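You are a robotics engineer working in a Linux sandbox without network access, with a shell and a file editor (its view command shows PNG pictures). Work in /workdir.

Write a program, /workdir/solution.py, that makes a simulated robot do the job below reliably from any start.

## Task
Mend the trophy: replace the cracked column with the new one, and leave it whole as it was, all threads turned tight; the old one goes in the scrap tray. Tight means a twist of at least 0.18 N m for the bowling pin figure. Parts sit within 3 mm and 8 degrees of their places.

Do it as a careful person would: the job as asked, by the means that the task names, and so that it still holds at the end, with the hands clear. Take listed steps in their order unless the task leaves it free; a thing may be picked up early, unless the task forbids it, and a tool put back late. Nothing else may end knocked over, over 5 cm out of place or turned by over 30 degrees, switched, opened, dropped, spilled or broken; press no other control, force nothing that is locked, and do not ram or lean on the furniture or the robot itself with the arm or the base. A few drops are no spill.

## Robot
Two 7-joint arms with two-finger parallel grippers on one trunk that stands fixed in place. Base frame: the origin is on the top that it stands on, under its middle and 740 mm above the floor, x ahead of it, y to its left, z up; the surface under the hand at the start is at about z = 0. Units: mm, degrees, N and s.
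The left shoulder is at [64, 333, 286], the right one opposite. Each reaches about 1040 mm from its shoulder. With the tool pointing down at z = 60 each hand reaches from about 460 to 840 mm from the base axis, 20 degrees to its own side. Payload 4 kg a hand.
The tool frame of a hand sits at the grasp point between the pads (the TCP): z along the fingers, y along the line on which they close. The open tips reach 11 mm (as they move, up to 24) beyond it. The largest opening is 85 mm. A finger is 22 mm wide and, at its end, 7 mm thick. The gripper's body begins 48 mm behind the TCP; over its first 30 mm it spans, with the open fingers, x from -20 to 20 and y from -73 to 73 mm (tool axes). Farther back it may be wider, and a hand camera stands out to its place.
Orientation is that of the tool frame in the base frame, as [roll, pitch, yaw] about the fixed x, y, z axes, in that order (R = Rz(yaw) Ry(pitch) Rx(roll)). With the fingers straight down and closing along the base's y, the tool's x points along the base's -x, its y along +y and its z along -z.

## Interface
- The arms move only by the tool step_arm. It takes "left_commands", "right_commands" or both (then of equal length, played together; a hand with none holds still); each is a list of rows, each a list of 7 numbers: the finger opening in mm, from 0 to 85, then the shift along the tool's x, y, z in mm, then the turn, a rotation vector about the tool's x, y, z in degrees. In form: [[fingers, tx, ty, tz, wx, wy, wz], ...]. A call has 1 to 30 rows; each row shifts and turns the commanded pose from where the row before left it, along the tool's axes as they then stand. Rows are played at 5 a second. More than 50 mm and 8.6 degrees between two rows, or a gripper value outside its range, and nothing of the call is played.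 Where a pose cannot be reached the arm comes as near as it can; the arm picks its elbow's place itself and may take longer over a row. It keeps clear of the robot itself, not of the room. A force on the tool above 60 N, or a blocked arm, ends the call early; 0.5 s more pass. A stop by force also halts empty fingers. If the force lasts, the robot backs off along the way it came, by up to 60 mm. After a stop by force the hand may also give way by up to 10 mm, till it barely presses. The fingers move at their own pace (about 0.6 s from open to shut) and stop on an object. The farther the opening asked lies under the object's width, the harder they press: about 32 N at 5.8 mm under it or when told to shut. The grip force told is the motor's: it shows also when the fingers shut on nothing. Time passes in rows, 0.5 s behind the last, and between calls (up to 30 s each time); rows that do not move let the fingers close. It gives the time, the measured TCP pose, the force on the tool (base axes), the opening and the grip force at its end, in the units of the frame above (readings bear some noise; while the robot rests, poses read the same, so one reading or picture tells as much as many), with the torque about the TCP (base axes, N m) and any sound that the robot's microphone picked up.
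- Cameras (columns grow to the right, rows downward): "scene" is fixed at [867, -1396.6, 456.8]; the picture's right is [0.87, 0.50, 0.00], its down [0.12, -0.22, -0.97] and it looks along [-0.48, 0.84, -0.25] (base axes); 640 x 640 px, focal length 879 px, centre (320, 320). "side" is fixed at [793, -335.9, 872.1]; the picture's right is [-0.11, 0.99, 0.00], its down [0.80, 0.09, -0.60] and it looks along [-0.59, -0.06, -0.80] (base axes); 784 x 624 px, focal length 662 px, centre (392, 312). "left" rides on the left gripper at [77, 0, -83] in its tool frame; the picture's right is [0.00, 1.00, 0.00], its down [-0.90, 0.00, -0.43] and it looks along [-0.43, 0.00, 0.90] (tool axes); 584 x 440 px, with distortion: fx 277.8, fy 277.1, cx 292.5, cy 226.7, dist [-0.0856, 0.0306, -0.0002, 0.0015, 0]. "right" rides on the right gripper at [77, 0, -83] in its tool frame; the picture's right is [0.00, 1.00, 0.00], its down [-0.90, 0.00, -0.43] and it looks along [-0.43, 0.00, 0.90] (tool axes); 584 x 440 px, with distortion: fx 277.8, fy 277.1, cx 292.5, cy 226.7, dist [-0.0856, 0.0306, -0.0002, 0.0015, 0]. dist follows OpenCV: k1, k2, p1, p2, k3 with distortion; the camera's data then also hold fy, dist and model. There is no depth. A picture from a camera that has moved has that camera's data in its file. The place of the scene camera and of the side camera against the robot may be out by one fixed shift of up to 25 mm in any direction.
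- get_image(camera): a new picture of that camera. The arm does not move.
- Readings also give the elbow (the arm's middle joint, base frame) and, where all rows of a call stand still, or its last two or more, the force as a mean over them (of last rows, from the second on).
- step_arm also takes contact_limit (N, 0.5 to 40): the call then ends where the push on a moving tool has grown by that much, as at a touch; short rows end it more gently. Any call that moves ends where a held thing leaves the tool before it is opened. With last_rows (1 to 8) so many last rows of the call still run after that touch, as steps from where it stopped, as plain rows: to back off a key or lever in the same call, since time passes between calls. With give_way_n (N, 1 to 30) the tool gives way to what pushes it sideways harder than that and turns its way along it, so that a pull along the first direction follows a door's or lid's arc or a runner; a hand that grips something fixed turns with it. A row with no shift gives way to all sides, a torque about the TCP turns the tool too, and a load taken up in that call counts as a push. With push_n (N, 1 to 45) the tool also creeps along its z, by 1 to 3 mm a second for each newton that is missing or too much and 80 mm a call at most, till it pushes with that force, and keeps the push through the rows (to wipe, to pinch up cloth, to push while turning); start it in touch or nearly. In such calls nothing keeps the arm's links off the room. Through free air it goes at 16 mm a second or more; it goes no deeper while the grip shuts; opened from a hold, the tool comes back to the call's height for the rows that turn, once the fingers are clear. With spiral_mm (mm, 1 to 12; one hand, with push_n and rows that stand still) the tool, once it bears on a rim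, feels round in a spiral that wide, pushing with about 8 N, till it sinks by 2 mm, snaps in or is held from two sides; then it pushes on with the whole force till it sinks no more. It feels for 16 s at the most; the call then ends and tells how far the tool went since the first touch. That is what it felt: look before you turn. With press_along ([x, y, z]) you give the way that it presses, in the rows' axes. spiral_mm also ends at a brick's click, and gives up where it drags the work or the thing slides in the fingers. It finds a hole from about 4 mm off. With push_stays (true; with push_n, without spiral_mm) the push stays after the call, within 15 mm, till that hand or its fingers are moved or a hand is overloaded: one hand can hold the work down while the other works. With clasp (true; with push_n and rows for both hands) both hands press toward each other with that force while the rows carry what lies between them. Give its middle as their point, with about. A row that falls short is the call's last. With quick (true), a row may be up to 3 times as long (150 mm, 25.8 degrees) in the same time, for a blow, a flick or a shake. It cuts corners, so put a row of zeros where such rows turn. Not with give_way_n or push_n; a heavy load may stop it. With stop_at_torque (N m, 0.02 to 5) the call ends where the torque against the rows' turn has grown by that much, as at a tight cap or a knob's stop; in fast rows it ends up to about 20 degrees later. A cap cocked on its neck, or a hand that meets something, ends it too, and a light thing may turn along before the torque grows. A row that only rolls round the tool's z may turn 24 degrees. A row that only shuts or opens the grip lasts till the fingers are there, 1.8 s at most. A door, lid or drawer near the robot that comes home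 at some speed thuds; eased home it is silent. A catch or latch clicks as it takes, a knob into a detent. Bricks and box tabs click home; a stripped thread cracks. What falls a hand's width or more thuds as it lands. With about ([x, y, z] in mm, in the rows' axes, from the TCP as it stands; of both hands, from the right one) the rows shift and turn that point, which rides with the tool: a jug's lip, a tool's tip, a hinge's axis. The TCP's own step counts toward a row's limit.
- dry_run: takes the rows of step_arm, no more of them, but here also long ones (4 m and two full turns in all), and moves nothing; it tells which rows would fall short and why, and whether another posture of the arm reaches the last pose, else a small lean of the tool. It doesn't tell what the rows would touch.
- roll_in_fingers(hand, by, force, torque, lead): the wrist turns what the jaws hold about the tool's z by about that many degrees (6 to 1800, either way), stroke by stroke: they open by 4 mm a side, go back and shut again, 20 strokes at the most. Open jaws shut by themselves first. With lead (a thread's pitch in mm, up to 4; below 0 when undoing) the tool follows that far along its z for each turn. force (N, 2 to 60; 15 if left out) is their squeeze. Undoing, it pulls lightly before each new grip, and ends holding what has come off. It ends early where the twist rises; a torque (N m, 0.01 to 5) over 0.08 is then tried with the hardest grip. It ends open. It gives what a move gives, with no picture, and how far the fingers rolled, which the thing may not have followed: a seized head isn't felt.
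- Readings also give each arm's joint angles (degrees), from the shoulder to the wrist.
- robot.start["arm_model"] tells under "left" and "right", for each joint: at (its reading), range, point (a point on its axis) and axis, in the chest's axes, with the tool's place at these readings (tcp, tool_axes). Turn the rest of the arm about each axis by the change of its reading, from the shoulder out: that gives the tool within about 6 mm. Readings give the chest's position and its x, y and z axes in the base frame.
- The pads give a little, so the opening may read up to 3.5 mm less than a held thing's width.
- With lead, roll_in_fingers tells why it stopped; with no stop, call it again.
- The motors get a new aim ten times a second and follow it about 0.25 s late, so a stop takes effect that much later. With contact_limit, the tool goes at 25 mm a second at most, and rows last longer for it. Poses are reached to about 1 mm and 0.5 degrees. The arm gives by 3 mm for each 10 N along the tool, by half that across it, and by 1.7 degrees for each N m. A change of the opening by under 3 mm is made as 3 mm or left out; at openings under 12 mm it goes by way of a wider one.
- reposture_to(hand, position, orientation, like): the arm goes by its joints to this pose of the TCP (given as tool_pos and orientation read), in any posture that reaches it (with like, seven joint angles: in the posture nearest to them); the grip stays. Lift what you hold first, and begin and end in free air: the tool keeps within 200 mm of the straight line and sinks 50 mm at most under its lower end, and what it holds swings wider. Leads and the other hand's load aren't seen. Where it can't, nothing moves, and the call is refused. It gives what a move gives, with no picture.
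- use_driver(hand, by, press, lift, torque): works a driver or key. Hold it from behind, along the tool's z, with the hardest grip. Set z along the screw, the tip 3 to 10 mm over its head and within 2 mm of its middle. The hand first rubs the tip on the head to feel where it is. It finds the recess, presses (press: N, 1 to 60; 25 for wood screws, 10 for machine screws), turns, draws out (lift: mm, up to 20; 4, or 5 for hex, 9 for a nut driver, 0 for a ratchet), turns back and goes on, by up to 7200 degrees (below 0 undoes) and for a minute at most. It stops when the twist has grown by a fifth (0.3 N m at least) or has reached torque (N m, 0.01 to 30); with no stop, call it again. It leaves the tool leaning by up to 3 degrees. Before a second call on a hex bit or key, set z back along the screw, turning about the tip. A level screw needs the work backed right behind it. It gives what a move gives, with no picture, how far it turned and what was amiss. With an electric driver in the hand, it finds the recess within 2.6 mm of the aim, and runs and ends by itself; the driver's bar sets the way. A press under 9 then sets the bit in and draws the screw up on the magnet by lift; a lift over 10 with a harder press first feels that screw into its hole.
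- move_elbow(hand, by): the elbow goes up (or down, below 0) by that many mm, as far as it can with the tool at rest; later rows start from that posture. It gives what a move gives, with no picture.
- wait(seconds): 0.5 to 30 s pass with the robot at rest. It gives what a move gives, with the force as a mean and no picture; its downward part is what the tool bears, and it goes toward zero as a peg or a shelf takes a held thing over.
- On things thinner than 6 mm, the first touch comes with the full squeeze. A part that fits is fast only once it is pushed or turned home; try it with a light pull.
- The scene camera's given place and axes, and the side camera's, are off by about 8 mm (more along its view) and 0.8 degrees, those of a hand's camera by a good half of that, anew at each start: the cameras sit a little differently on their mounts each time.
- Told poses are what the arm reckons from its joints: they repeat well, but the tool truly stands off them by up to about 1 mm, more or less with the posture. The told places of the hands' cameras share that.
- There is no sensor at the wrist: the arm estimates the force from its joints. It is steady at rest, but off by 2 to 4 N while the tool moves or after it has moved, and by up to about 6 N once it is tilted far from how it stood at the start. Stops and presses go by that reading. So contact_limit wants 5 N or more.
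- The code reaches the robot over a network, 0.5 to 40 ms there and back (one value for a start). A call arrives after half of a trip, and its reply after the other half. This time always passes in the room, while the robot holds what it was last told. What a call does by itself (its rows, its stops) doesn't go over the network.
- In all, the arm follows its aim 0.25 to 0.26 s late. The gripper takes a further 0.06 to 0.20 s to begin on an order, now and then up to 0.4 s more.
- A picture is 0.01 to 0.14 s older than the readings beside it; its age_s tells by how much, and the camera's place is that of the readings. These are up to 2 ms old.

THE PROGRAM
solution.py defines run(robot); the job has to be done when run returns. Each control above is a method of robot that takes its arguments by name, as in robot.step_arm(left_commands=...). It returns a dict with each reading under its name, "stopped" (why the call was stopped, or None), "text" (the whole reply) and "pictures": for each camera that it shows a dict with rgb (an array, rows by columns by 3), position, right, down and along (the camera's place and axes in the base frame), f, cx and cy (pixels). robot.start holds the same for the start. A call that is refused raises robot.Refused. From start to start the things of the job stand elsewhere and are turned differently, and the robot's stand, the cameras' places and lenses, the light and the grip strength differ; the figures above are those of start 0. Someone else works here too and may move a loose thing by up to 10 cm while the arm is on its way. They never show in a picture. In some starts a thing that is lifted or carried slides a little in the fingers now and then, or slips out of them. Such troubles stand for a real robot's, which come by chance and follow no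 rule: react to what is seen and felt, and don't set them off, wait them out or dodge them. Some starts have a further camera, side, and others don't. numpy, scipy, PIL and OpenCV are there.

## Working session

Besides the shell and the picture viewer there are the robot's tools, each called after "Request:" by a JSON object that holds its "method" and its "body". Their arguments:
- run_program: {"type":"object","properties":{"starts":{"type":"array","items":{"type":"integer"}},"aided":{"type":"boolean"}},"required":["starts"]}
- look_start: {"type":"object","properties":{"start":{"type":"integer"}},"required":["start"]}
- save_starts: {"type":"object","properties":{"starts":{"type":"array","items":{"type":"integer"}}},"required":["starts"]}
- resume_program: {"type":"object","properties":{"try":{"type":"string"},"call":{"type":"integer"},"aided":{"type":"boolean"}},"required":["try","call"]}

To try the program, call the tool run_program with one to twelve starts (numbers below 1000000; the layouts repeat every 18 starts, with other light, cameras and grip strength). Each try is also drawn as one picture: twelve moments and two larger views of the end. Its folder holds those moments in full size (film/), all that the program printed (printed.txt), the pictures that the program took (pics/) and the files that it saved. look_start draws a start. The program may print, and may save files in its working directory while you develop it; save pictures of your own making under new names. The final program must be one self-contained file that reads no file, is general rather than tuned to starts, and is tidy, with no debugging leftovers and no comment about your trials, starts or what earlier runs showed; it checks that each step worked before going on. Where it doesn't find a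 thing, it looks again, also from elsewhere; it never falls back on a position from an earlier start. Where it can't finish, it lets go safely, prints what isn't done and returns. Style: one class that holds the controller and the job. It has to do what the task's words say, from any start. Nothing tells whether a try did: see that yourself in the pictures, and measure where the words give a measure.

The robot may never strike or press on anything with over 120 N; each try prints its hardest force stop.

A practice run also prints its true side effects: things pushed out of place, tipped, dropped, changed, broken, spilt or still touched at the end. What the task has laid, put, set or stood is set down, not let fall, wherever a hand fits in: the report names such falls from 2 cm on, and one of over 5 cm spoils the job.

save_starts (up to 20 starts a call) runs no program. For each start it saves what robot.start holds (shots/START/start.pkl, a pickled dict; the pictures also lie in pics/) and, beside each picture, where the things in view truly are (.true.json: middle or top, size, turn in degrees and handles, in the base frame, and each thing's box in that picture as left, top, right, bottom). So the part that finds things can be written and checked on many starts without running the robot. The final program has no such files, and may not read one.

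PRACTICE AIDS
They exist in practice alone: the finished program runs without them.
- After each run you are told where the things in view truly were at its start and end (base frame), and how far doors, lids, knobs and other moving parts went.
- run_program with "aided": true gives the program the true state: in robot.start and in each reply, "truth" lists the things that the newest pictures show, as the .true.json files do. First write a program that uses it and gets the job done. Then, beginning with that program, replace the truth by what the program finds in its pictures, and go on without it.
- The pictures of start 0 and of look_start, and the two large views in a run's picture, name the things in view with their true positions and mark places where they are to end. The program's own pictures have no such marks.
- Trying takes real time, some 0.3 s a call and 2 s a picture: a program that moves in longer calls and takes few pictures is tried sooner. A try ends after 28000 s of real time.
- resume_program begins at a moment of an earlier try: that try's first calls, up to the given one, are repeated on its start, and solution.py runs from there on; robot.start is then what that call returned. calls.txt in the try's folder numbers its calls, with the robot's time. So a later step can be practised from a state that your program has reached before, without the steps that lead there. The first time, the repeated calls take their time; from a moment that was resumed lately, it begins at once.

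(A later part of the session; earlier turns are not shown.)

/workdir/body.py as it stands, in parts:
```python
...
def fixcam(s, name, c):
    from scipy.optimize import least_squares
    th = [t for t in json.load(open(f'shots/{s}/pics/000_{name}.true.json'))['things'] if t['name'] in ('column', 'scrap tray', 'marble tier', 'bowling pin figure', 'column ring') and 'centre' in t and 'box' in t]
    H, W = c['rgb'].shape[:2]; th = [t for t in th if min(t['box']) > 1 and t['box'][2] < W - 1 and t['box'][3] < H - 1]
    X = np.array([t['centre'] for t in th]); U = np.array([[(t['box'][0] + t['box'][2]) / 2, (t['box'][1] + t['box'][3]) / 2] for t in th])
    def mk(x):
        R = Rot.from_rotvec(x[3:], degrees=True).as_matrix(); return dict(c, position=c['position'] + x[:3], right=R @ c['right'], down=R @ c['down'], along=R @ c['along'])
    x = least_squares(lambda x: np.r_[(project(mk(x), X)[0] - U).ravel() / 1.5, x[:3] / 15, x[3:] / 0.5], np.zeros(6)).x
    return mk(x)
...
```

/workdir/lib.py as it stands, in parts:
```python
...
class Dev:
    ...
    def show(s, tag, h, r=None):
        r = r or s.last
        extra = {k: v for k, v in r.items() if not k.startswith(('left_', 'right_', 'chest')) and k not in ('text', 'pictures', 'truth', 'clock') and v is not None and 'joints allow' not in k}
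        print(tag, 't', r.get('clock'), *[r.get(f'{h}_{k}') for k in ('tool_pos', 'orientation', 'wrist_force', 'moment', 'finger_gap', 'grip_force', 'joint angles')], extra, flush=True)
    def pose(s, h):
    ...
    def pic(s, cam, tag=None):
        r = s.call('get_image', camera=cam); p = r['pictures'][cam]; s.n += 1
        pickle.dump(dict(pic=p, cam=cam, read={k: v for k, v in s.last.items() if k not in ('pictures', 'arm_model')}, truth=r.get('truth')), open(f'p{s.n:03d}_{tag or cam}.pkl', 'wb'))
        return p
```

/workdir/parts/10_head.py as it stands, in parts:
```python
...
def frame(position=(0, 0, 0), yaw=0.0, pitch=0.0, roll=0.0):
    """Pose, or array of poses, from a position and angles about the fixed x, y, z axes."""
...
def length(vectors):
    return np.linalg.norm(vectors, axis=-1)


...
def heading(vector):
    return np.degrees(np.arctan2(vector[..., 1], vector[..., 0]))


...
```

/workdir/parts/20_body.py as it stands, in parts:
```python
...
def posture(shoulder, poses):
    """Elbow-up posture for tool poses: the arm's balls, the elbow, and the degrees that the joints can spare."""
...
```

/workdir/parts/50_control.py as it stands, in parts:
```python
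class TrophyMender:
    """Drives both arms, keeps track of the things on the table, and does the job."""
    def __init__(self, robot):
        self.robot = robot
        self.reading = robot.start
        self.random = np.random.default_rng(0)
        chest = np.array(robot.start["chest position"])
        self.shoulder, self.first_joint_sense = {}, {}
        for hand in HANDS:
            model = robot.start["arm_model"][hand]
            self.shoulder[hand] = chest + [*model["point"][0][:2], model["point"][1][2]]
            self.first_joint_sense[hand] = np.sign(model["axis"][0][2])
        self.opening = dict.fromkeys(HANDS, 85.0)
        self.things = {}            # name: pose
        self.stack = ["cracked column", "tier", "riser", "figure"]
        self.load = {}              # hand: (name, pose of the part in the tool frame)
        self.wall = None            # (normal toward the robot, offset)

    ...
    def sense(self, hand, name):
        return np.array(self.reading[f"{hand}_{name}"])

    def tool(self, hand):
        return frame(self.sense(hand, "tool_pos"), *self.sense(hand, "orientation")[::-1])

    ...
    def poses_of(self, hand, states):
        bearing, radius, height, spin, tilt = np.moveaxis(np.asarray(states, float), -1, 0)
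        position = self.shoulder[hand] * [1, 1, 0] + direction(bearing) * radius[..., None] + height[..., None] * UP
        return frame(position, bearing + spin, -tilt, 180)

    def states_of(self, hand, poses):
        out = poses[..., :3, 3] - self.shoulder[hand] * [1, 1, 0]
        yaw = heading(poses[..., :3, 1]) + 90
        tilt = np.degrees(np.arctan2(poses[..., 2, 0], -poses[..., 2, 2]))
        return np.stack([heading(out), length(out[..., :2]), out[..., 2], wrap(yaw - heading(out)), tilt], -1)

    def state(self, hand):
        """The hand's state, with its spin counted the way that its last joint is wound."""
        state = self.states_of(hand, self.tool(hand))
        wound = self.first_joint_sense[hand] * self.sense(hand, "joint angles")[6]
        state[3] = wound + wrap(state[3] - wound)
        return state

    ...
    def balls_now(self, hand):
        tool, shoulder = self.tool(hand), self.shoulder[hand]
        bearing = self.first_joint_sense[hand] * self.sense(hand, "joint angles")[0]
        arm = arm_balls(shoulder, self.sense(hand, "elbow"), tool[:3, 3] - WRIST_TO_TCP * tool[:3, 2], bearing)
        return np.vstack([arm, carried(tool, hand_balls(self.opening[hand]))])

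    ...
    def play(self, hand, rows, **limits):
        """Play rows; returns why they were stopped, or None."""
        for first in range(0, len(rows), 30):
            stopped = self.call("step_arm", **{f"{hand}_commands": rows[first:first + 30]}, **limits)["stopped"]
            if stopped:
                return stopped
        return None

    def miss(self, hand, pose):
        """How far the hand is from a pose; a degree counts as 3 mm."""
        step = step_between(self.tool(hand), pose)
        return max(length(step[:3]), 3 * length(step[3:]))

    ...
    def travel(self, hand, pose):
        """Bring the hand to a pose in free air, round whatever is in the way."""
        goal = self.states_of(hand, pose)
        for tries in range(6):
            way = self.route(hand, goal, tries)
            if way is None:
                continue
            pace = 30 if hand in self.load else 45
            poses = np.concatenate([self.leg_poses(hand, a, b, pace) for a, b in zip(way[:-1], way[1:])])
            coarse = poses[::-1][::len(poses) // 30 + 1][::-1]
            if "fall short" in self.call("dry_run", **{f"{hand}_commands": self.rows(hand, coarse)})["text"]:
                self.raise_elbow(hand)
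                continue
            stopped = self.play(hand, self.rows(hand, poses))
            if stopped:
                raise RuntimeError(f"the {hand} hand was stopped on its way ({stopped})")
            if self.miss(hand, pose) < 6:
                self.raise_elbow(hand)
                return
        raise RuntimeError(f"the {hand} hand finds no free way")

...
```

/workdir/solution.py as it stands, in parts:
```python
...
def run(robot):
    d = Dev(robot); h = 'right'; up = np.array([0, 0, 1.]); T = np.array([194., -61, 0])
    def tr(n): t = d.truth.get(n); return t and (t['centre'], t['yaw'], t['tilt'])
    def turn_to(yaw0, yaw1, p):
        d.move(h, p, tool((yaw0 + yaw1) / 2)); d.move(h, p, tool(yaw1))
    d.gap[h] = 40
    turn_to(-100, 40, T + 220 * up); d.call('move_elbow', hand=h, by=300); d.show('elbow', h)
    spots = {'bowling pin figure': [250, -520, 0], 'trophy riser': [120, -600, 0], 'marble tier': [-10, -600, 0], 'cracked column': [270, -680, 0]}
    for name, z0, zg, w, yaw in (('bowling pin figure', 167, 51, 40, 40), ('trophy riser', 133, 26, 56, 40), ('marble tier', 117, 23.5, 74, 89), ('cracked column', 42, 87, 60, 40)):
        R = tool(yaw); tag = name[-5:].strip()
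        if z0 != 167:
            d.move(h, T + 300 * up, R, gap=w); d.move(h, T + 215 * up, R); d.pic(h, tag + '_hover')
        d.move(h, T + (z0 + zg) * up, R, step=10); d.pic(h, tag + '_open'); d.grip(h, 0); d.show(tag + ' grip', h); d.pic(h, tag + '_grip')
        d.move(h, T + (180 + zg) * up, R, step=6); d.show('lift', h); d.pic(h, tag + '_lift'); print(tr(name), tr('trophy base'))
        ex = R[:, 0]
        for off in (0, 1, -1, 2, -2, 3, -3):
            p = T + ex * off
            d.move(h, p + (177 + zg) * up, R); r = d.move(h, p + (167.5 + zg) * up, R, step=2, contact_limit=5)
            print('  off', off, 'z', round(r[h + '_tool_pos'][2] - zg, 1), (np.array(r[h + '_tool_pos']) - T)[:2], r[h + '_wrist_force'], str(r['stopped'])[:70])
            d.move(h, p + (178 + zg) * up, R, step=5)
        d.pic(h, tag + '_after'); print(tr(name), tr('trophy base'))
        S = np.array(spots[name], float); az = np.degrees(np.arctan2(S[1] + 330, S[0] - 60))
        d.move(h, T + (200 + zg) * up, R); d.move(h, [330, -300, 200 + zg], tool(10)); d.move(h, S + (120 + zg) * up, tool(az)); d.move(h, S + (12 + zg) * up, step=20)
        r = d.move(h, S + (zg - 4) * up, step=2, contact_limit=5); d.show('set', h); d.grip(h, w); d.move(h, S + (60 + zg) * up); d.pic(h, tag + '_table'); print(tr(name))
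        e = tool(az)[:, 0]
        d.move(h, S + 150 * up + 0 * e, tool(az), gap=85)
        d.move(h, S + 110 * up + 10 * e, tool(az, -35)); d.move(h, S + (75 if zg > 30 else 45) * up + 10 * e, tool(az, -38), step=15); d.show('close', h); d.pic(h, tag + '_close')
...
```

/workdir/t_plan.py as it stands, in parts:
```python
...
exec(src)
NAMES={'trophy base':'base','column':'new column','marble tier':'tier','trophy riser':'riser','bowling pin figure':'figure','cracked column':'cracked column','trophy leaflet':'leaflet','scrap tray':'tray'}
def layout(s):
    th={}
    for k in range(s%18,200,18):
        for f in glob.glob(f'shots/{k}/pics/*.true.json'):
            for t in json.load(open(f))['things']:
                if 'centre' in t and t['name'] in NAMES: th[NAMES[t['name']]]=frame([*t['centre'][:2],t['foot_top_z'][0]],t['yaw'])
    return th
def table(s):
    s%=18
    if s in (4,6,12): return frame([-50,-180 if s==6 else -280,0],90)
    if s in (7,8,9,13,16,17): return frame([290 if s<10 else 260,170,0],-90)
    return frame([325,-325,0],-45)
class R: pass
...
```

```bash
cd /workdir; df -h . | tail -1; for r in 006 007 008; do echo "=== $r"; cut -c1-230 runs/${r}_start6/printed.txt | head -60; done
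```

```text
/dev/vda        252G  1.8G   80G   3% /
=== 006
back t 33.5 [194.3, -58.2, 212.4] [-179.8, 0.0, -99.9] [-1.0, -2.1, -3.0] [0.25, 0.02, -0.12] 45.2 0.1 [132.6, 28.4, 96.1, 120.8, -31.1, 65.8, -121.7] {}
real 2.24187970161438
grip t 35.1 [195.0, -58.6, 212.5] [-179.8, 0.1, -99.9] [1.0, -1.5, -1.2] [0.17, -0.05, -0.03] 26.1 23.9 [132.4, 28.4, 96.0, 120.8, -31.1, 65.8, -121.7] {}
brk t 35.8 [195.1, -58.6, 212.5] [-179.8, -0.2, -96.2] [1.8, 0.9, -1.9] [0.13, 0.03, -0.26] 26.1 23.8 [132.2, 27.5, 94.9, 120.6, -30.2, 65.3, -119.2] {}
brk t 36.6 [195.0, -58.6, 212.5] [-179.8, -0.1, -92.2] [0.6, 1.2, -0.6] [0.21, -0.06, -0.22] 26.1 23.4 [132.4, 26.4, 94.1, 120.7, -29.3, 64.5, -116.5] {}
brk t 37.3 [194.9, -58.6, 212.5] [-179.8, 0.0, -88.0] [1.1, 0.6, -0.3] [0.21, 0.12, -0.18] 26.1 23.9 [132.6, 25.3, 93.2, 120.7, -28.3, 63.6, -113.7] {}
brk t 38.0 [194.9, -58.6, 212.5] [-179.8, 0.0, -83.9] [1.2, 0.3, -0.6] [0.14, 0.06, 0.01] 26.1 24.1 [132.7, 24.2, 92.3, 120.8, -27.3, 62.9, -110.9] {}
brk t 38.8 [194.8, -58.7, 212.6] [-179.8, -0.1, -80.1] [0.7, 1.8, -1.3] [0.08, 0.08, 0.08] 26.1 24.0 [132.6, 23.3, 91.2, 120.7, -26.3, 62.4, -108.5] {}
brk t 39.5 [194.8, -58.7, 212.6] [-179.8, -0.1, -76.1] [2.0, 1.6, -0.4] [0.05, 0.15, 0.08] 26.1 24.3 [132.6, 22.3, 90.2, 120.7, -25.3, 61.7, -105.8] {}
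turn t 44.3 [193.7, -60.1, 213.6] [180.0, -0.2, -135.6] [-4.5, -4.5, 1.9] [0.04, -0.07, -0.12] 26.1 24.0 [3.0, 42.1, -97.5, 117.4, 43.4, 74.7, 107.3] {}
pull t 45.0 [193.8, -60.2, 213.6] [180.0, -0.2, -135.4] [-3.0, -2.2, -2.9] [0.01, 0.01, -0.04] 26.1 24.0 [3.0, 42.2, -97.6, 117.4, 43.5, 74.8, 107.5] {}
    [('y base', [194.0, -61.0, 86.0], 178.0, 0), ('e tier', [194.0, -61.0, 125.0], 178.0, 0), ('figure', [194.0, -61.0, 208.0], 140.0, 0)]
back t 51.7 [194.2, -58.4, 213.3] [-179.8, -0.2, -99.8] [-0.4, -1.0, 0.1] [0.21, -0.01, 0.03] 36.3 0.1 [131.0, 36.1, 102.0, 120.5, -36.9, 72.2, -113.1] {}
real 46.71495294570923
grip t 52.9 [194.7, -58.5, 213.3] [-179.8, -0.3, -99.8] [1.6, -1.0, 0.2] [0.17, -0.06, -0.01] 26.1 23.3 [130.9, 36.1, 101.9, 120.4, -36.9, 72.2, -113.1] {}
turn t 58.0 [195.0, -58.4, 214.3] [-179.8, 0.0, -135.7] [-0.4, -3.6, 0.2] [0.32, -0.15, 0.15] 26.1 24.8 [2.4, 37.8, -93.9, 117.2, 40.4, 71.3, 111.6] {}
pull t 58.7 [195.0, -58.4, 214.3] [-179.8, 0.0, -135.7] [-0.9, -2.1, -4.0] [0.31, -0.11, 0.14] 26.1 24.3 [2.4, 37.9, -93.8, 117.1, 40.4, 71.4, 111.7] {}
    [('y base', [193.0, -61.0, 86.0], 178.0, 0), ('e tier', [193.0, -61.0, 125.0], 178.0, 0), ('figure', [193.0, -61.0, 209.0], 104.0, 0)]
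back t 65.7 [194.2, -58.7, 214.3] [-179.9, -0.3, -99.9] [-1.8, -0.5, -2.7] [-0.03, -0.34, -0.14] 36.3 0.0 [130.7, 36.9, 102.8, 120.4, -37.4, 73.1, -112.3] {}
real 36.472959995269775
grip t 66.6 [194.7, -58.6, 214.1] [-179.9, -0.3, -99.9] [-1.2, -0.6, -2.2] [-0.01, -0.21, -0.14] 26.1 24.3 [130.5, 36.9, 102.6, 120.3, -37.4, 73.1, -112.3] {}
turn t 71.7 [194.5, -59.4, 215.1] [-179.8, 0.3, -135.6] [-0.2, -4.4, 0.7] [0.12, -0.17, -0.04] 26.1 23.7 [3.8, 44.6, -99.9, 117.4, 45.5, 77.4, 104.1] {}
pull t 72.4 [194.5, -59.3, 215.2] [-179.8, 0.3, -135.7] [0.7, -3.7, -4.2] [0.1, -0.19, 0.0] 26.1 23.9 [3.9, 44.7, -99.9, 117.4, 45.5, 77.5, 104.1] {}
    [('y base', [194.0, -61.0, 86.0], 178.0, 0), ('e tier', [194.0, -61.0, 125.0], 178.0, 0), ('figure', [194.0, -61.0, 210.0], 68.0, 0)]
back t 79.3 [193.7, -59.2, 215.4] [-180.0, 0.1, -100.1] [0.4, -1.0, 0.2] [0.17, 0.08, 0.04] 36.3 0.1 [131.9, 33.5, 101.0, 120.5, -35.2, 70.5, -115.7] {}
real 34.55829453468323
grip t 80.3 [194.8, -58.4, 215.3] [179.9, 0.1, -99.6] [2.1, 0.8, -0.1] [-0.02, -0.05, -0.05] 26.1 23.6 [131.6, 33.3, 100.5, 120.4, -35.1, 70.3, -115.3] {}
turn t 85.3 [194.9, -58.9, 216.4] [-179.9, 0.5, -135.6] [0.3, -0.4, -1.4] [0.27, -0.12, -0.03] 26.1 23.9 [2.6, 40.6, -97.0, 117.3, 42.8, 73.8, 108.3] {}
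pull t 86.0 [194.9, -58.9, 216.4] [-179.8, 0.3, -135.6] [1.4, 1.3, -5.4] [0.31, -0.13, 0.01] 26.1 24.0 [2.7, 40.7, -96.9, 117.2, 42.8, 74.0, 108.3] {}
    [('y base', [193.0, -61.0, 86.0], 178.0, 0), ('e tier', [193.0, -61.0, 125.0], 178.0, 0), ('figure', [193.0, -61.0, 210.0], 32.0, 0)]
back t 92.8 [194.0, -58.4, 216.1] [-179.8, -0.2, -99.8] [-1.2, -2.0, -0.1] [0.34, -0.16, 0.09] 36.3 0.0 [131.4, 35.7, 102.3, 120.2, -36.5, 72.4, -113.6] {}
real 34.0689537525177
grip t 93.8 [194.3, -58.3, 216.0] [-179.7, -0.2, -99.7] [1.0, -2.0, 0.1] [0.32, -0.15, 0.04] 26.1 23.6 [131.3, 35.7, 102.2, 120.2, -36.4, 72.3, -113.5] {}
turn t 98.8 [195.0, -59.0, 217.4] [-179.8, 0.3, -135.8] [-0.8, -3.2, 1.5] [0.25, -0.23, -0.02] 26.1 23.6 [4.2, 45.9, -101.2, 117.1, 46.2, 79.0, 102.8] {}
pull t 99.5 [195.0, -58.9, 217.4] [-179.7, 0.2, -135.8] [0.1, -3.5, 0.0] [0.27, -0.2, 0.0] 26.1 23.9 [4.4, 46.0, -101.1, 117.0, 46.2, 79.1, 102.8] {}
    [('y base', [194.0, -61.0, 86.0], 178.0, 0), ('e tier', [194.0, -61.0, 125.0], 179.0, 0), ('figure', [194.0, -61.0, 211.0], -4.0, 0)]
back t 106.4 [194.3, -59.0, 216.8] [-179.9, -0.2, -99.8] [-0.6, -0.5, 0.2] [0.04, -0.14, 0.09] 36.3 0.0 [131.5, 35.2, 102.1, 120.1, -36.0, 72.2, -114.0] {}
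real 35.36428785324097
grip t 107.5 [194.8, -59.1, 217.6] [179.6, -0.2, -100.0] [1.6, -1.9, -0.6] [0.17, -0.14, 0.14] 26.1 23.3 [130.9, 34.9, 101.8, 119.9, -36.0, 72.4, -114.0] {}
turn t 112.6 [195.1, -58.8, 218.9] [-179.8, 0.1, -135.6] [0.7, -4.9, 5.7] [0.28, -0.18, 0.19] 26.1 23.8 [2.2, 39.1, -95.7, 116.8, 41.2, 73.1, 110.5] {}
pull t 113.4 [195.1, -58.6, 218.9] [-179.7, 0.0, -135.6] [1.2, -4.0, 0.5] [0.29, -0.19, 0.2] 26.1 23.9 [2.4, 39.1, -95.6, 116.7, 41.1, 73.2, 110.5] {}
    [('y base', [194.0, -61.0, 86.0], 179.0, 0), ('e tier', [194.0, -61.0, 125.0], 179.0, 0), ('figure', [194.0, -61.0, 212.0], -40.0, 0)]
back t 120.2 [194.4, -58.8, 218.5] [-179.9, 0.2, -100.0] [-0.9, -0.1, -0.7] [0.02, -0.1, 0.13] 36.3 0.1 [131.5, 36.0, 103.4, 120.2, -36.9, 73.1, -112.9] {}
real 39.65186548233032
grip t 121.3 [194.9, -58.8, 218.3] [180.0, 0.2, -100.0] [2.2, -0.1, -0.5] [0.07, 0.03, 0.03] 26.1 23.7 [131.3, 36.0, 103.3, 120.2, -36.8, 73.0, -112.8] {}
turn t 126.4 [194.7, -58.7, 219.2] [179.9, 0.1, -135.7] [-1.8, -2.5, 3.8] [-0.14, -0.17, 0.0] 26.1 23.7 [4.0, 46.0, -101.4, 116.8, 46.0, 79.2, 103.2] {}
pull t 127.1 [194.2, -59.0, 219.4] [179.9, 0.2, -135.9] [-0.6, -0.5, -0.8] [-0.01, -0.17, 0.02] 26.1 23.8 [3.9, 45.9, -101.6, 116.9, 45.9, 79.1, 103.0] {}
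    [('y base', [194.0, -61.0, 86.0], 179.0, 0), ('e tier', [194.0, -61.0, 125.0], 179.0, 0), ('figure', [193.0, -61.0, 213.0], -76.0, 1)]
back t 133.9 [193.8, -58.6, 218.9] [-179.8, 0.0, -99.8] [-0.4, -2.5, -1.2] [0.38, -0.02, 0.2] 36.3 0.1 [132.7, 32.6, 100.8, 120.0, -34.0, 70.3, -117.0] {}
real 39.6241614818573
grip t 135.1 [194.3, -58.7, 218.7] [-179.8, 0.0, -99.8] [-0.4, -2.3, -0.2] [0.3, -0.08, 0.17] 26.1 23.8 [132.6, 32.5, 100.7, 120.0, -34.0, 70.2, -116.9] {}
turn t 140.2 [194.4, -58.8, 219.4] [-180.0, -0.2, -135.7] [-1.9, -2.8, 2.6] [0.27, -0.04, 0.08] 26.1 23.7 [1.9, 38.1, -94.8, 116.5, 40.0, 72.3, 112.0] {}
pull t 140.9 [194.4, -58.7, 220.4] [179.9, -0.1, -136.0] [-1.2, -2.5, -0.2] [0.46, -0.15, 0.11] 26.1 23.7 [1.6, 37.9, -95.0, 116.5, 39.9, 72.3, 111.8] {}
    [('y base', [194.0, -61.0, 86.0], 179.0, 0), ('e tier', [194.0, -61.0, 125.0], 179.0, 0), ('figure', [193.0, -61.0, 214.0], -112.0, 1)]
back t 147.8 [194.4, -58.8, 219.5] [180.0, -0.1, -100.0] [-0.1, -0.1, -1.0] [0.02, 0.03, 0.13] 36.3 0.0 [131.2, 36.2, 103.4, 119.8, -36.7, 73.6, -112.8] {}
real 41.353726863861084
grip t 148.9 [194.2, -58.9, 219.8] [179.9, -0.1, -99.9] [0.2, -0.2, -0.4] [0.06, 0.09, 0.1] 26.1 23.9 [131.2, 36.0, 103.3, 119.8, -36.7, 73.6, -112.8] {}
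turn t 154.0 [194.7, -58.6, 220.2] [179.9, -0.2, -135.7] [-1.9, -1.2, 0.7] [-0.09, -0.07, -0.07] 26.1 23.6 [3.6, 44.8, -100.4, 116.4, 44.8, 78.3, 104.7] {}
pull t 154.7 [194.4, -58.4, 221.1] [-180.0, -0.1, -135.9] [-1.1, 0.2, -1.5] [-0.1, -0.09, -0.1] 26.1 23.5 [3.6, 44.7, -100.5, 116.4, 44.8, 78.4, 104.6] {}
    [('y base', [194.0, -61.0, 86.0], 179.0, 0), ('e tier', [194.0, -61.0, 125.0], 179.0, 0), ('figure', [193.0, -60.0, 214.0], -148.0, 1)]
=== 007
grip 32.2 40.2 0.02 None [('base', [194.0, -59.0, 86.0], 175.0), ('tier', [194.0, -59.0, 125.0], 175.0), ('gure', [194.0, -59.0, 207.0], 175.0)]
tighten 33.0 38.5 0.29 None [('base', [194.0, -59.0, 86.0], 175.0), ('tier', [194.0, -59.0, 125.0], 175.0), ('gure', [194.0, -59.0, 207.0], 174.0)]
tighten 33.8 36.6 0.29 None [('base', [194.0, -59.0, 86.0], 175.0), ('tier', [194.0, -59.0, 125.0], 175.0), ('gure', [194.0, -59.0, 207.0], 172.0)]
tighten 34.6 34.4 0.24 None [('base', [194.0, -59.0, 86.0], 175.0), ('tier', [194.0, -59.0, 125.0], 175.0), ('gure', [194.0, -59.0, 207.0], 170.0)]
tighten 35.4 32.7 0.39 None [('base', [194.0, -59.0, 86.0], 175.0), ('tier', [194.0, -59.0, 125.0], 175.0), ('gure', [194.0, -59.0, 207.0], 168.0)]
tighten 36.2 30.9 0.38 None [('base', [194.0, -59.0, 86.0], 175.0), ('tier', [194.0, -59.0, 125.0], 175.0), ('gure', [194.0, -59.0, 207.0], 167.0)]
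tighten 37.0 28.6 0.38 None [('base', [194.0, -59.0, 86.0], 175.0), ('tier', [194.0, -59.0, 125.0], 175.0), ('gure', [194.0, -59.0, 207.0], 167.0)]
tighten 37.8 26.8 0.34 None [('base', [195.0, -59.0, 86.0], 175.0), ('tier', [195.0, -59.0, 125.0], 175.0), ('gure', [195.0, -59.0, 207.0], 166.0)]
tighten 38.6 24.7 0.46 None [('base', [195.0, -59.0, 86.0], 175.0), ('tier', [195.0, -59.0, 125.0], 175.0), ('gure', [195.0, -59.0, 207.0], 165.0)]
open 39.6 24.1 0.07 None [('base', [195.0, -59.0, 86.0], 175.0), ('tier', [195.0, -59.0, 125.0], 175.0), ('gure', [195.0, -59.0, 207.0], 165.0)]
grip 40.6 24.1 0.04 None [('base', [195.0, -59.0, 86.0], 175.0), ('tier', [195.0, -59.0, 125.0], 175.0), ('gure', [195.0, -59.0, 207.0], 165.0)]
loosen 41.4 26.8 -0.32 None [('base', [195.0, -59.0, 86.0], 175.0), ('tier', [195.0, -59.0, 125.0], 175.0), ('gure', [195.0, -59.0, 207.0], 166.0)]
loosen 42.1 29.7 -0.29 None [('base', [195.0, -59.0, 86.0], 175.0), ('tier', [195.0, -59.0, 125.0], 175.0), ('gure', [195.0, -59.0, 207.0], 168.0)]
loosen 42.9 32.8 -0.21 None [('base', [195.0, -59.0, 86.0], 175.0), ('tier', [195.0, -59.0, 125.0], 175.0), ('gure', [195.0, -59.0, 207.0], 171.0)]
loosen 43.7 36.0 -0.1 None [('base', [195.0, -59.0, 86.0], 175.0), ('tier', [195.0, -59.0, 125.0], 175.0), ('gure', [195.0, -59.0, 207.0], 175.0)]
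loosen 44.5 38.8 -0.22 None [('base', [195.0, -59.0, 86.0], 175.0), ('tier', [195.0, -59.0, 125.0], 175.0), ('gure', [195.0, -59.0, 207.0], 177.0)]
loosen 45.3 42.0 -0.15 None [('base', [195.0, -59.0, 86.0], 175.0), ('tier', [195.0, -59.0, 125.0], 175.0), ('gure', [195.0, -59.0, 207.0], -179.0)]
loosen 46.1 44.8 -0.04 None [('base', [195.0, -59.0, 86.0], 175.0), ('tier', [195.0, -59.0, 125.0], 175.0), ('gure', [195.0, -59.0, 207.0], -177.0)]
loosen 46.9 47.9 -0.05 None [('base', [195.0, -59.0, 86.0], 175.0), ('tier', [195.0, -59.0, 125.0], 175.0), ('gure', [195.0, -59.0, 207.0], -173.0)]
loosen 47.7 51.1 -0.05 None [('base', [195.0, -59.0, 86.0], 175.0), ('tier', [195.0, -59.0, 125.0], 175.0), ('gure', [195.0, -59.0, 207.0], -170.0)]
loosen 48.4 53.9 -0.09 None [('base', [195.0, -59.0, 86.0], 175.0), ('tier', [195.0, -59.0, 125.0], 175.0), ('gure', [195.0, -59.0, 207.0], -168.0)]
loosen 49.2 57.0 -0.06 None [('base', [195.0, -59.0, 86.0], 175.0), ('tier', [195.0, -59.0, 125.0], 175.0), ('gure', [195.0, -59.0, 207.0], -164.0)]
loosen 50.0 60.0 -0.1 None [('base', [195.0, -59.0, 86.0], 175.0), ('tier', [195.0, -59.0, 125.0], 175.0), ('gure', [195.0, -59.0, 207.0], -161.0)]
tq 52.2 33.2 -0.14 stopped in row 8 (right hand): the torque grew by the amount asked; the commanded pose is now the measured one [('base', [195.0, -59.0, 86.0], 175.0), ('tier', [195.0, -59.0, 125.0], 175.0), ('gure', [195.0, -59
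open 53.6 33.7 0.07 None [('base', [195.0, -59.0, 86.0], 175.0), ('tier', [195.0, -59.0, 125.0], 175.0), ('gure', [195.0, -59.0, 207.0], 172.0)]
up t 55.0 [193.5, -59.5, 330.6] [-179.9, -0.3, 63.9] [0.6, -1.2, -1.6] [0.05, 0.12, 0.05] 60.4 0.1 [58.1, -0.8, -5.2, 103.1, -0.1, 77.5, 0.6] {}
roll 100 24 t 57.4 [193.8, -59.1, 330.1] [180.0, -0.1, -36.2] [-0.6, -0.4, -0.6] [0.13, -0.14, 0.07] 60.4 0.0 [55.7, -0.4, -7.7, 102.8, 0.0, 77.7, -99.7] {}
roll -200 24 t 61.5 [193.5, -59.1, 330.1] [180.0, 0.0, 164.0] [-1.0, -0.5, -0.5] [0.06, -0.1, 0.0] 60.4 0.0 [52.8, -0.4, -10.6, 102.7, -0.1, 77.6, 100.6] {}
roll 200 12 t 65.6 [193.5, -59.2, 330.3] [-179.9, -0.2, -36.2] [0.1, -0.7, -2.2] [0.04, -0.04, -0.16] 60.4 0.0 [49.1, -0.4, -14.4, 102.7, 0.1, 77.6, -99.7] {}
roll -200 12 t 69.7 [193.3, -58.6, 330.0] [180.0, 0.0, 164.3] [-0.3, -3.0, -1.7] [0.54, 0.03, 0.01] 60.4 0.2 [46.8, -0.2, -16.6, 102.5, -0.1, 77.7, 100.9] {}
roll 230 8 t 76.0 [193.4, -59.1, 330.4] [-179.8, 0.1, -66.1] [-0.7, -0.3, -1.3] [0.01, -0.02, -0.02] 60.4 0.2 [43.9, -0.3, -19.4, 102.6, -0.1, 77.6, -129.4] {}
roll -260 8 t 82.5 [193.8, -58.6, 330.1] [179.9, 0.0, -166.0] [-1.2, -0.5, -0.2] [0.0, -0.13, 0.16] 60.4 0.0 [41.4, -0.1, -21.9, 102.4, -0.1, 77.6, 130.7] {}
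roll 260 16 t 87.6 [193.8, -58.9, 330.1] [-179.9, 0.1, -66.0] [-0.7, -0.7, -1.1] [0.03, -0.15, 0.04] 60.4 0.0 [39.6, -0.2, -23.5, 102.5, -0.1, 77.5, -129.1] {}
roll -260 16 t 92.7 [193.8, -58.5, 329.8] [179.9, 0.0, -165.8] [0.4, -1.1, -1.0] [0.12, 0.05, 0.01] 60.4 0.0 [37.6, 0.0, -25.5, 102.4, -0.1, 77.5, 131.1] {}
=== 008
like [ 0.31  0.81  0.59 92.29 -0.01 86.9   0.28] [0.]
r t 6.9 [380.3, -330.1, 380.1] [-179.9, 0.1, 0.2] [-1.0, -0.6, -0.2] [0.23, 0.01, 0.0] 85.1 0.0 [12.8, 0.6, 13.3, 92.5, -0.2, 87.0, 0.7] {}
own z212 yaw0 36 15 [ 168. -330.  212.] the arm would meet the robot's body 3.0 0.0
own z212 yaw45 36 15 [ 168. -330.  212.] the arm would meet the robot's body 3.0 0.0
own z212 yaw90 36 13 [ 191. -330.  212.] the arm would meet the robot's body 8.0 0.0
own z212 yaw90 85 13 [ 191. -330.  212.] the arm would meet the robot's body 8.0 0.0
own z212 yaw-90 36 13 [ 188. -330.  212.] the arm would meet the robot's body 5.0 0.0
own z212 yaw-90 85 13 [ 188. -330.  212.] the arm would meet the robot's body 5.0 0.0
own z212 yaw125 36 15 [ 174. -330.  212.] the arm would meet the robot's body 9.0 0.0
own z212 yaw-125 36 14 [ 177. -330.  212.] the arm would meet the robot's body 3.0 0.0
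own z300 yaw0 every row is in reach
own z300 yaw45 36 17 [ 153. -330.  300.] the arm would meet the robot's body 6.0 0.0
own z300 yaw90 36 15 [ 171. -330.  300.] the arm would meet the robot's body 6.0 0.0
own z300 yaw90 85 15 [ 171. -330.  300.] the arm would meet the robot's body 6.0 0.0
own z300 yaw-90 36 15 [ 168. -330.  300.] the arm would meet the robot's body 3.0 0.0
own z300 yaw-90 85 15 [ 168. -330.  300.] the arm would meet the robot's body 3.0 0.0
own z300 yaw125 36 17 [ 155. -330.  300.] the arm would meet the robot's body 8.0 0.0
own z300 yaw-125 36 16 [ 163. -330.  300.] the arm would meet the robot's body 7.0 0.0
own z30 yaw0 t0 60 1 [ 297.5 -330.    30. ] joint 4 at its end (1 is at the shoulder) 7.0 0.0
own z30 yaw0 t-20 60 12 [ 195. -330.   30.] joint 4 at its end (1 is at the shoulder) 9.0 0.0
own z30 yaw0 t-35 60 19 [ 125.5 -330.    30. ] joint 4 at its end (1 is at the shoulder) 6.0 0.0
own z30 yaw90 t20 60 5 [ 264.5 -330.    30. ] joint 4 at its end (1 is at the shoulder) 12.0 0.0
own z30 yaw-90 t20 60 4 [ 273. -330.   30.] joint 4, 7 at its end (1 is at the shoulder) 11.0 0.0
own z30 yaw90 t-20 60 3 [ 277.5 -330.    30. ] joint 4 at its end (1 is at the shoulder) 6.0 0.0
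own z30 yaw120 t25 60 11 [ 204.5 -330.    30. ] joint 4 at its end (1 is at the shoulder) 9.0 0.0
own z130 yaw0 t0 60 8 [ 235. -330.  130.] joint 4 at its end (1 is at the shoulder) 11.0 0.0
own z130 yaw0 t-20 60 16 [ 155. -330.  130.] joint 4 at its end (1 is at the shoulder) 7.0 0.0
own z130 yaw0 t-35 60 20 [ 117. -330.  130.] the arm would meet the robot's body 7.0 0.0
own z130 yaw90 t20 60 8 [ 230. -330.  130.] joint 4 at its end (1 is at the shoulder) 6.0 0.0
own z130 yaw-90 t20 60 9 [ 221.5 -330.   130. ] joint 4 at its end (1 is at the shoulder) 7.0 0.0
own z130 yaw90 t-20 60 8 [ 229. -330.  130.] joint 4 at its end (1 is at the shoulder) 5.0 0.0
own z130 yaw120 t25 60 14 [ 174. -330.  130.] joint 4 at its end (1 is at the shoulder) 7.0 0.0
r t 10.2 [197.3, -599.5, 450.7] [-179.5, 0.0, -60.3] [0.0, -0.6, -0.6] [-0.03, 0.01, 0.05] 60.4 0.1 [-15.4, -3.1, 45.6, 82.4, 1.7, 99.8, 0.9] {}
like [45.02  9.28  0.26 82.85 -0.05 87.88  0.23] [0.]
l t 18.0 [329.9, 59.9, 380.2] [-179.8, 0.0, -45.0] [1.7, -1.8, -0.6] [0.3, 0.25, 0.03] 85.1 0.0 [41.9, 9.4, -3.7, 82.8, 0.8, 87.9, -0.6] {}
other z85 yaw-170 50 8 [ 146.46 -218.84   85.  ] the arm would meet the other arm 4.0 0.0
other z85 yaw-135 50 7 [ 153.46 -209.84   85.  ] the arm would meet the robot's body 4.0 0.0
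other z85 yaw-90 50 8 [ 146.46 -218.84   85.  ] the arm would meet the other arm 4.0 0.0
other z85 yaw-45 50 9 [ 140.68 -226.26   85.  ] the arm would meet the robot's body 6.0 0.0
other z85 yaw0 50 11 [ 129.14 -241.11   85.  ] the arm would meet the other arm 10.0 0.0
other z85 yaw30 50 11 [ 129.14 -241.11   85.  ] the arm would meet the other arm 10.0 0.0
other z212 yaw-170 50 11 [ 131.6  -237.95  212.  ] the arm would meet the other arm 14.0 0.0
other z212 yaw-135 50 7 [ 158.98 -202.74  212.  ] the arm would meet the other arm 13.0 0.0
other z212 yaw-90 50 11 [ 129.75 -240.32  212.  ] the arm would meet the other arm 11.0 0.0
other z212 yaw-45 50 9 [ 144.37 -221.53  212.  ] the arm would meet the other arm 12.0 0.0
other z212 yaw0 50 11 [ 129.75 -240.32  212.  ] the arm would meet the other arm 11.0 0.0
other z212 yaw30 50 10 [ 136.14 -232.11  212.  ] the arm would meet the other arm 10.0 0.0
plate yaw-170 50 13 [94.  0. 85.] the arm would meet the robot's body 4.0 0.0
plate yaw-135 50 16 [65.  0. 85.] the arm would meet the robot's body 5.0 0.0
plate yaw-90 50 14 [91.  0. 85.] the arm would meet the robot's body 11.0 0.0
plate yaw-45 50 16 [65.  0. 85.] the arm would meet the robot's body 5.0 0.0
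plate yaw0 50 17 [56.  0. 85.] the arm would meet the robot's body 6.0 0.0
pole yaw-170 50 8 [20.02 86.77 85.  ] the arm would meet the robot's body 9.0 0.0
pole yaw-135 50 2 [ 28.35 122.85  85.  ] the arm would meet the robot's body 6.0 0.0
pole yaw-90 50 2 [ 27.67 119.92  85.  ] the arm would meet the robot's body 3.0 0.0
pole yaw-45 50 7 [20.85 90.35 85.  ] the arm would meet the robot's body 6.0 0.0
pole yaw0 50 0 [ 34.5  149.49  85.  ] joint 4 at its end (1 is at the shoulder) 20.0 0.0
```

```bash
cd /workdir; python3 - <<'E'
from t_plan import *
for s in list(range(20))+[22,25]:
    r=R(); r.start=pickle.load(open(f'shots/{s}/start.pkl','rb')); m=TrophyMender(r); T=table(s); n,o=(-T[:3,1],-T[:3,1]@T[:3,3]-380)
    out=''
    for h in HANDS:
        b=m.balls_now(h); e=posture(m.shoulder[h],m.tool(h))[1]
        out+=f" {h[0]} {m.sense(h,'tool_pos')} st {m.state(h)[[0,1,3]]} q3 {m.sense(h,'joint angles')[2]:.0f} elb off {length(e-m.sense(h,'elbow')):.0f} wall {(b[:,:3]@n-o-b[:,3]).min():.0f}"
    print(s,out, 'side' in r.start['pictures'])
E
```

```text
0  l [369.6 -68.1 386.6] st [ -52.1  504.3 -127.9] q3 -3 elb off 11 wall 32 r [ 394.2 -487.6  374.5] st [ -25.3  369.4 -154.6] q3 36 elb off 26 wall 388 True
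1  l [459.5 -15.3 393.6] st [ -40.8  528.  -139.2] q3 -1 elb off 8 wall 3 r [ 380.8 -483.3  317. ] st [ -25.5  355.5 -154.5] q3 27 elb off 16 wall 394 True
2  l [543.5   0.  285.1] st [ -34.3  585.3 -145.7] q3 -14 elb off 35 wall -66 r [ 397.7 -484.7  313.7] st [ -24.6  371.4 -155.3] q3 41 elb off 38 wall 384 True
3  l [538.3 -76.9 305.4] st [ -40.4  627.8 -139.6] q3 -11 elb off 22 wall -15 r [ 417.8 -467.2  408.3] st [ -21.   383.  -158.9] q3 62 elb off 69 wall 357 True
4  l [369.2 -72.2 364.1] st [ -52.5  507.4 -127.5] q3 16 elb off 23 wall 421 r [ 389.5 -555.9  351.9] st [ -34.4  399.6 -145.6] q3 27 elb off 27 wall 436 True
5  l [538.7 -76.  284.8] st [ -40.3  627.6 -139.6] q3 -6 elb off 16 wall -10 r [ 422.9 -463.3  350.4] st [ -20.2  386.5 -159.7] q3 64 elb off 80 wall 351 True
6  l [453.2  80.7 325.3] st [ -32.4  465.6 -147.6] q3 -20 elb off 42 wall 434 r [ 376.2 -265.1  334.3] st [ 11.6 322.8 168. ] q3 70 elb off 257 wall 422 True
7  l [392.6 503.  387.2] st [ 27.5 374.9 152.4] q3 33 elb off 24 wall 206 r [376.2   8.1 285.2] st [ 46.9 463.  133. ] q3 -1 elb off 8 wall 222 True
8  l [385.2 459.1 370.6] st [ 21.7 350.  158.3] q3 28 elb off 10 wall 213 r [375.2  29.2 285. ] st [ 48.7 478.  131.2] q3 -1 elb off 7 wall 223 True
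9  l [463.4 550.4 344.4] st [ 28.6 459.6 151.4] q3 44 elb off 75 wall 135 r [374.5  30.  333.3] st [ 48.9 478.  131. ] q3 2 elb off 3 wall 223 True
10  l [536.5 -84.8 314.1] st [ -41.   631.8 -139. ] q3 2 elb off 4 wall -2 r [ 406.6 -426.4  372.9] st [ -15.5  359.8 -164.6] q3 77 elb off 81 wall 336 True
11  l [456.4 -55.9 369.6] st [ -44.2  553.3 -135.8] q3 2 elb off 2 wall 26 r [ 406.9 -476.7  344.2] st [ -22.9  376.7 -156.9] q3 62 elb off 69 wall 371 True
12  l [458.9 -33.3 382.7] st [ -42.3  539.7 -137.6] q3 6 elb off 4 wall 425 r [ 411.6 -471.9  410.9] st [ -22.   379.2 -157.9] q3 60 elb off 62 wall 432 True
13  l [421.6 464.3 335. ] st [ 20.4 385.7 159.6] q3 41 elb off 42 wall 146 r [375.4  25.6 284.9] st [ 48.4 475.3 131.6] q3 2 elb off 1 wall 193 True
14  l [371.1 -64.1 414.9] st [ -51.7  502.1 -128.2] q3 -5 elb off 14 wall 32 r [ 431.7 -646.1  323.7] st [ -40.4  487.9 -139.6] q3 23 elb off 38 wall 447 True
15  l [458.2 -38.6 377.2] st [ -42.8  542.5 -137.2] q3 -2 elb off 9 wall 14 r [ 478.9 -537.4  327.2] st [ -26.4  467.3 -153.6] q3 45 elb off 81 wall 363 True
16  l [376.  502.  363.8] st [ 28.6 359.7 151.4] q3 25 elb off 13 wall 192 r [371.3  63.2 285. ] st [ 51.6 501.5 128.3] q3 -1 elb off 7 wall 197 True
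17  l [417.9 438.4 376. ] st [ 16.8 373.7 163.3] q3 37 elb off 29 wall 150 r [375.9  11.8 285.9] st [ 47.3 465.2 132.4] q3 -1 elb off 7 wall 192 True
18  l [456.8 -56.6 387.1] st [ -44.3  553.9 -135.8] q3 -7 elb off 17 wall 11 r [ 395.1 -486.7  361.4] st [ -25.1  369.7 -154.8] q3 37 elb off 27 wall 387 True
19  l [538.2 -74.8 285.5] st [ -40.2  626.5 -139.7] q3 -6 elb off 16 wall -11 r [ 372.4 -504.6  397.6] st [ -29.2  357.9 -150.8] q3 34 elb off 18 wall 416 True
22  l [541.7 -41.6 320.9] st [ -37.6  608.4 -142.4] q3 -10 elb off 22 wall 428 r [ 375.  -502.2  403.9] st [ -28.7  359.  -151.3] q3 32 elb off 16 wall 441 True
25  l [392.  534.2 405.1] st [ 31.6 389.7 148.4] q3 30 elb off 28 wall 206 r [375.1  28.6 310.8] st [ 48.7 477.3 131.3] q3 4 elb off 2 wall 223 True
```

```bash
cd /workdir
mkdir -p dev
cat > build.py <<'E'
import sys, glob
name = sys.argv[1]
src = ''.join(open(f).read() for f in sorted(glob.glob('/workdir/parts/*.py')))
if name != 'final':
    src += '\n\n' + open('/workdir/dev/common.py').read() + '\n\n' + open(f'/workdir/dev/{name}.py').read()
open('/workdir/solution.py', 'w').write(src)
compile(src, 'solution.py', 'exec')
print(name, len(src.splitlines()), 'lines')
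E
cat > dev/common.py <<'E'
import pickle, time, os, traceback, copy
np.set_printoptions(precision=1, suppress=True, linewidth=200)
NAMES = {'trophy base': 'base', 'column': 'new column', 'marble tier': 'tier', 'trophy riser': 'riser', 'bowling pin figure': 'figure',
         'cracked column': 'cracked column', 'trophy leaflet': 'leaflet', 'scrap tray': 'tray', 'column ring': 'ring'}


class Logged(TrophyMender):
    def __init__(self, robot):
        self.count, self.truth, self.raw, self.t0, self.shots = 0, {}, {}, time.time(), 0
        super().__init__(robot)
        self.note(robot.start)
        pickle.dump({k: v for k, v in robot.start.items()}, open('start.pkl', 'wb'))

    def note(self, reply):
        self.seen = []
        for t in reply.get('truth') or []:
            if t['name'] in NAMES:
                name = NAMES[t['name']]
                if 'centre' in t:
                    self.truth[name] = frame([*t['centre'][:2], t['foot_top_z'][0]], t['yaw']); self.raw[name] = t; self.seen.append(name)
                elif name == 'tray':
                    self.truth[name] = frame([*t['top'][:2], 0], t['yaw']); self.seen.append(name)

    def call(self, control, **arguments):
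        reply = super().call(control, **arguments)
        self.count += 1
        self.note(reply)
        hand = arguments.get('hand') or next((h for h in HANDS if f'{h}_commands' in arguments), None)
        rows = arguments.get(f'{hand}_commands')
        line = f'  #{self.count} {control[:6]} {(hand or arguments.get("camera") or "-")[:1]} n{len(rows) if rows else 0} ' + ' '.join(f'{k}={v}' for k, v in arguments.items() if 'commands' not in k and k not in ('hand', 'camera'))
        if control == 'dry_run':
            if 'fall short' in reply['text']:
                print(line, reply['text'][:400].replace('\n', ' | '), flush=True)
        elif hand and 'clock' in reply:
            off = length(posture(self.shoulder[hand], self.tool(hand))[1] - self.sense(hand, 'elbow'))
            extra = {k: v for k, v in reply.items() if not k.startswith(('left_', 'right_', 'chest')) and k not in ('text', 'pictures', 'truth', 'clock') and v is not None and 'joints allow' not in k}
            print(line, f't{reply["clock"]:.0f}/{time.time() - self.t0:.0f}', self.sense(hand, 'tool_pos'), 'st', self.state(hand)[3:], 'F', self.sense(hand, 'wrist_force'), 'Mz', self.sense(hand, 'moment')[2],
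                  'gap', self.sense(hand, 'finger_gap'), self.sense(hand, 'grip_force'), f'elb {off:.0f}', extra or '', flush=True)
        elif control == 'get_image':
            cam = arguments['camera']; pic = dict(reply['pictures'][cam]); pic['rgb'] = cv2.imencode('.png', pic['rgb'])[1]
            self.shots += 1
            pickle.dump(dict(pic=pic, cam=cam, call=self.count, read={k: v for k, v in self.reading.items() if k not in ('pictures', 'arm_model', 'truth')}, truth=reply.get('truth'),
                             known=dict(self.truth), things=dict(self.things), stack=list(self.stack), load=dict(self.load), opening=dict(self.opening),
                             mount=copy.deepcopy(getattr(self, 'mount', None)), where=[f.name for f in traceback.extract_stack()[-6:-1]]), open(f'v{self.shots:03d}.pkl', 'wb'))
            print(line, f'v{self.shots:03d}', flush=True)
        return reply
E
cat > dev/survey.py <<'E'
def run(robot):
    m = Logged(robot); m.working = None
    def snap(h): m.call('get_image', camera=h)
    for hand in sorted(HANDS, key=lambda hand: abs(m.tool(hand)[1, 3])):
        post = m.states_of(hand, frame([260, 0.42 * m.shoulder[hand][1], 470], roll=180))
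        post[3] = np.clip(m.state(hand)[3], -120, 120)
        m.travel(hand, m.poses_of(hand, post))
    for hand in HANDS:
        post = m.state(hand); post[4] = 0
        for spin in np.sign(post[3]) * np.array([120, 0, -120]):
            post[3] = spin
            if m.miss(hand, m.poses_of(hand, post)) > 6: m.travel(hand, m.poses_of(hand, post))
            snap(hand)
    print({k: (v[:3, 3], round(heading(v[:3, 0]))) for k, v in m.truth.items()})
E
python3 build.py survey
```

```text
survey 664 lines
```

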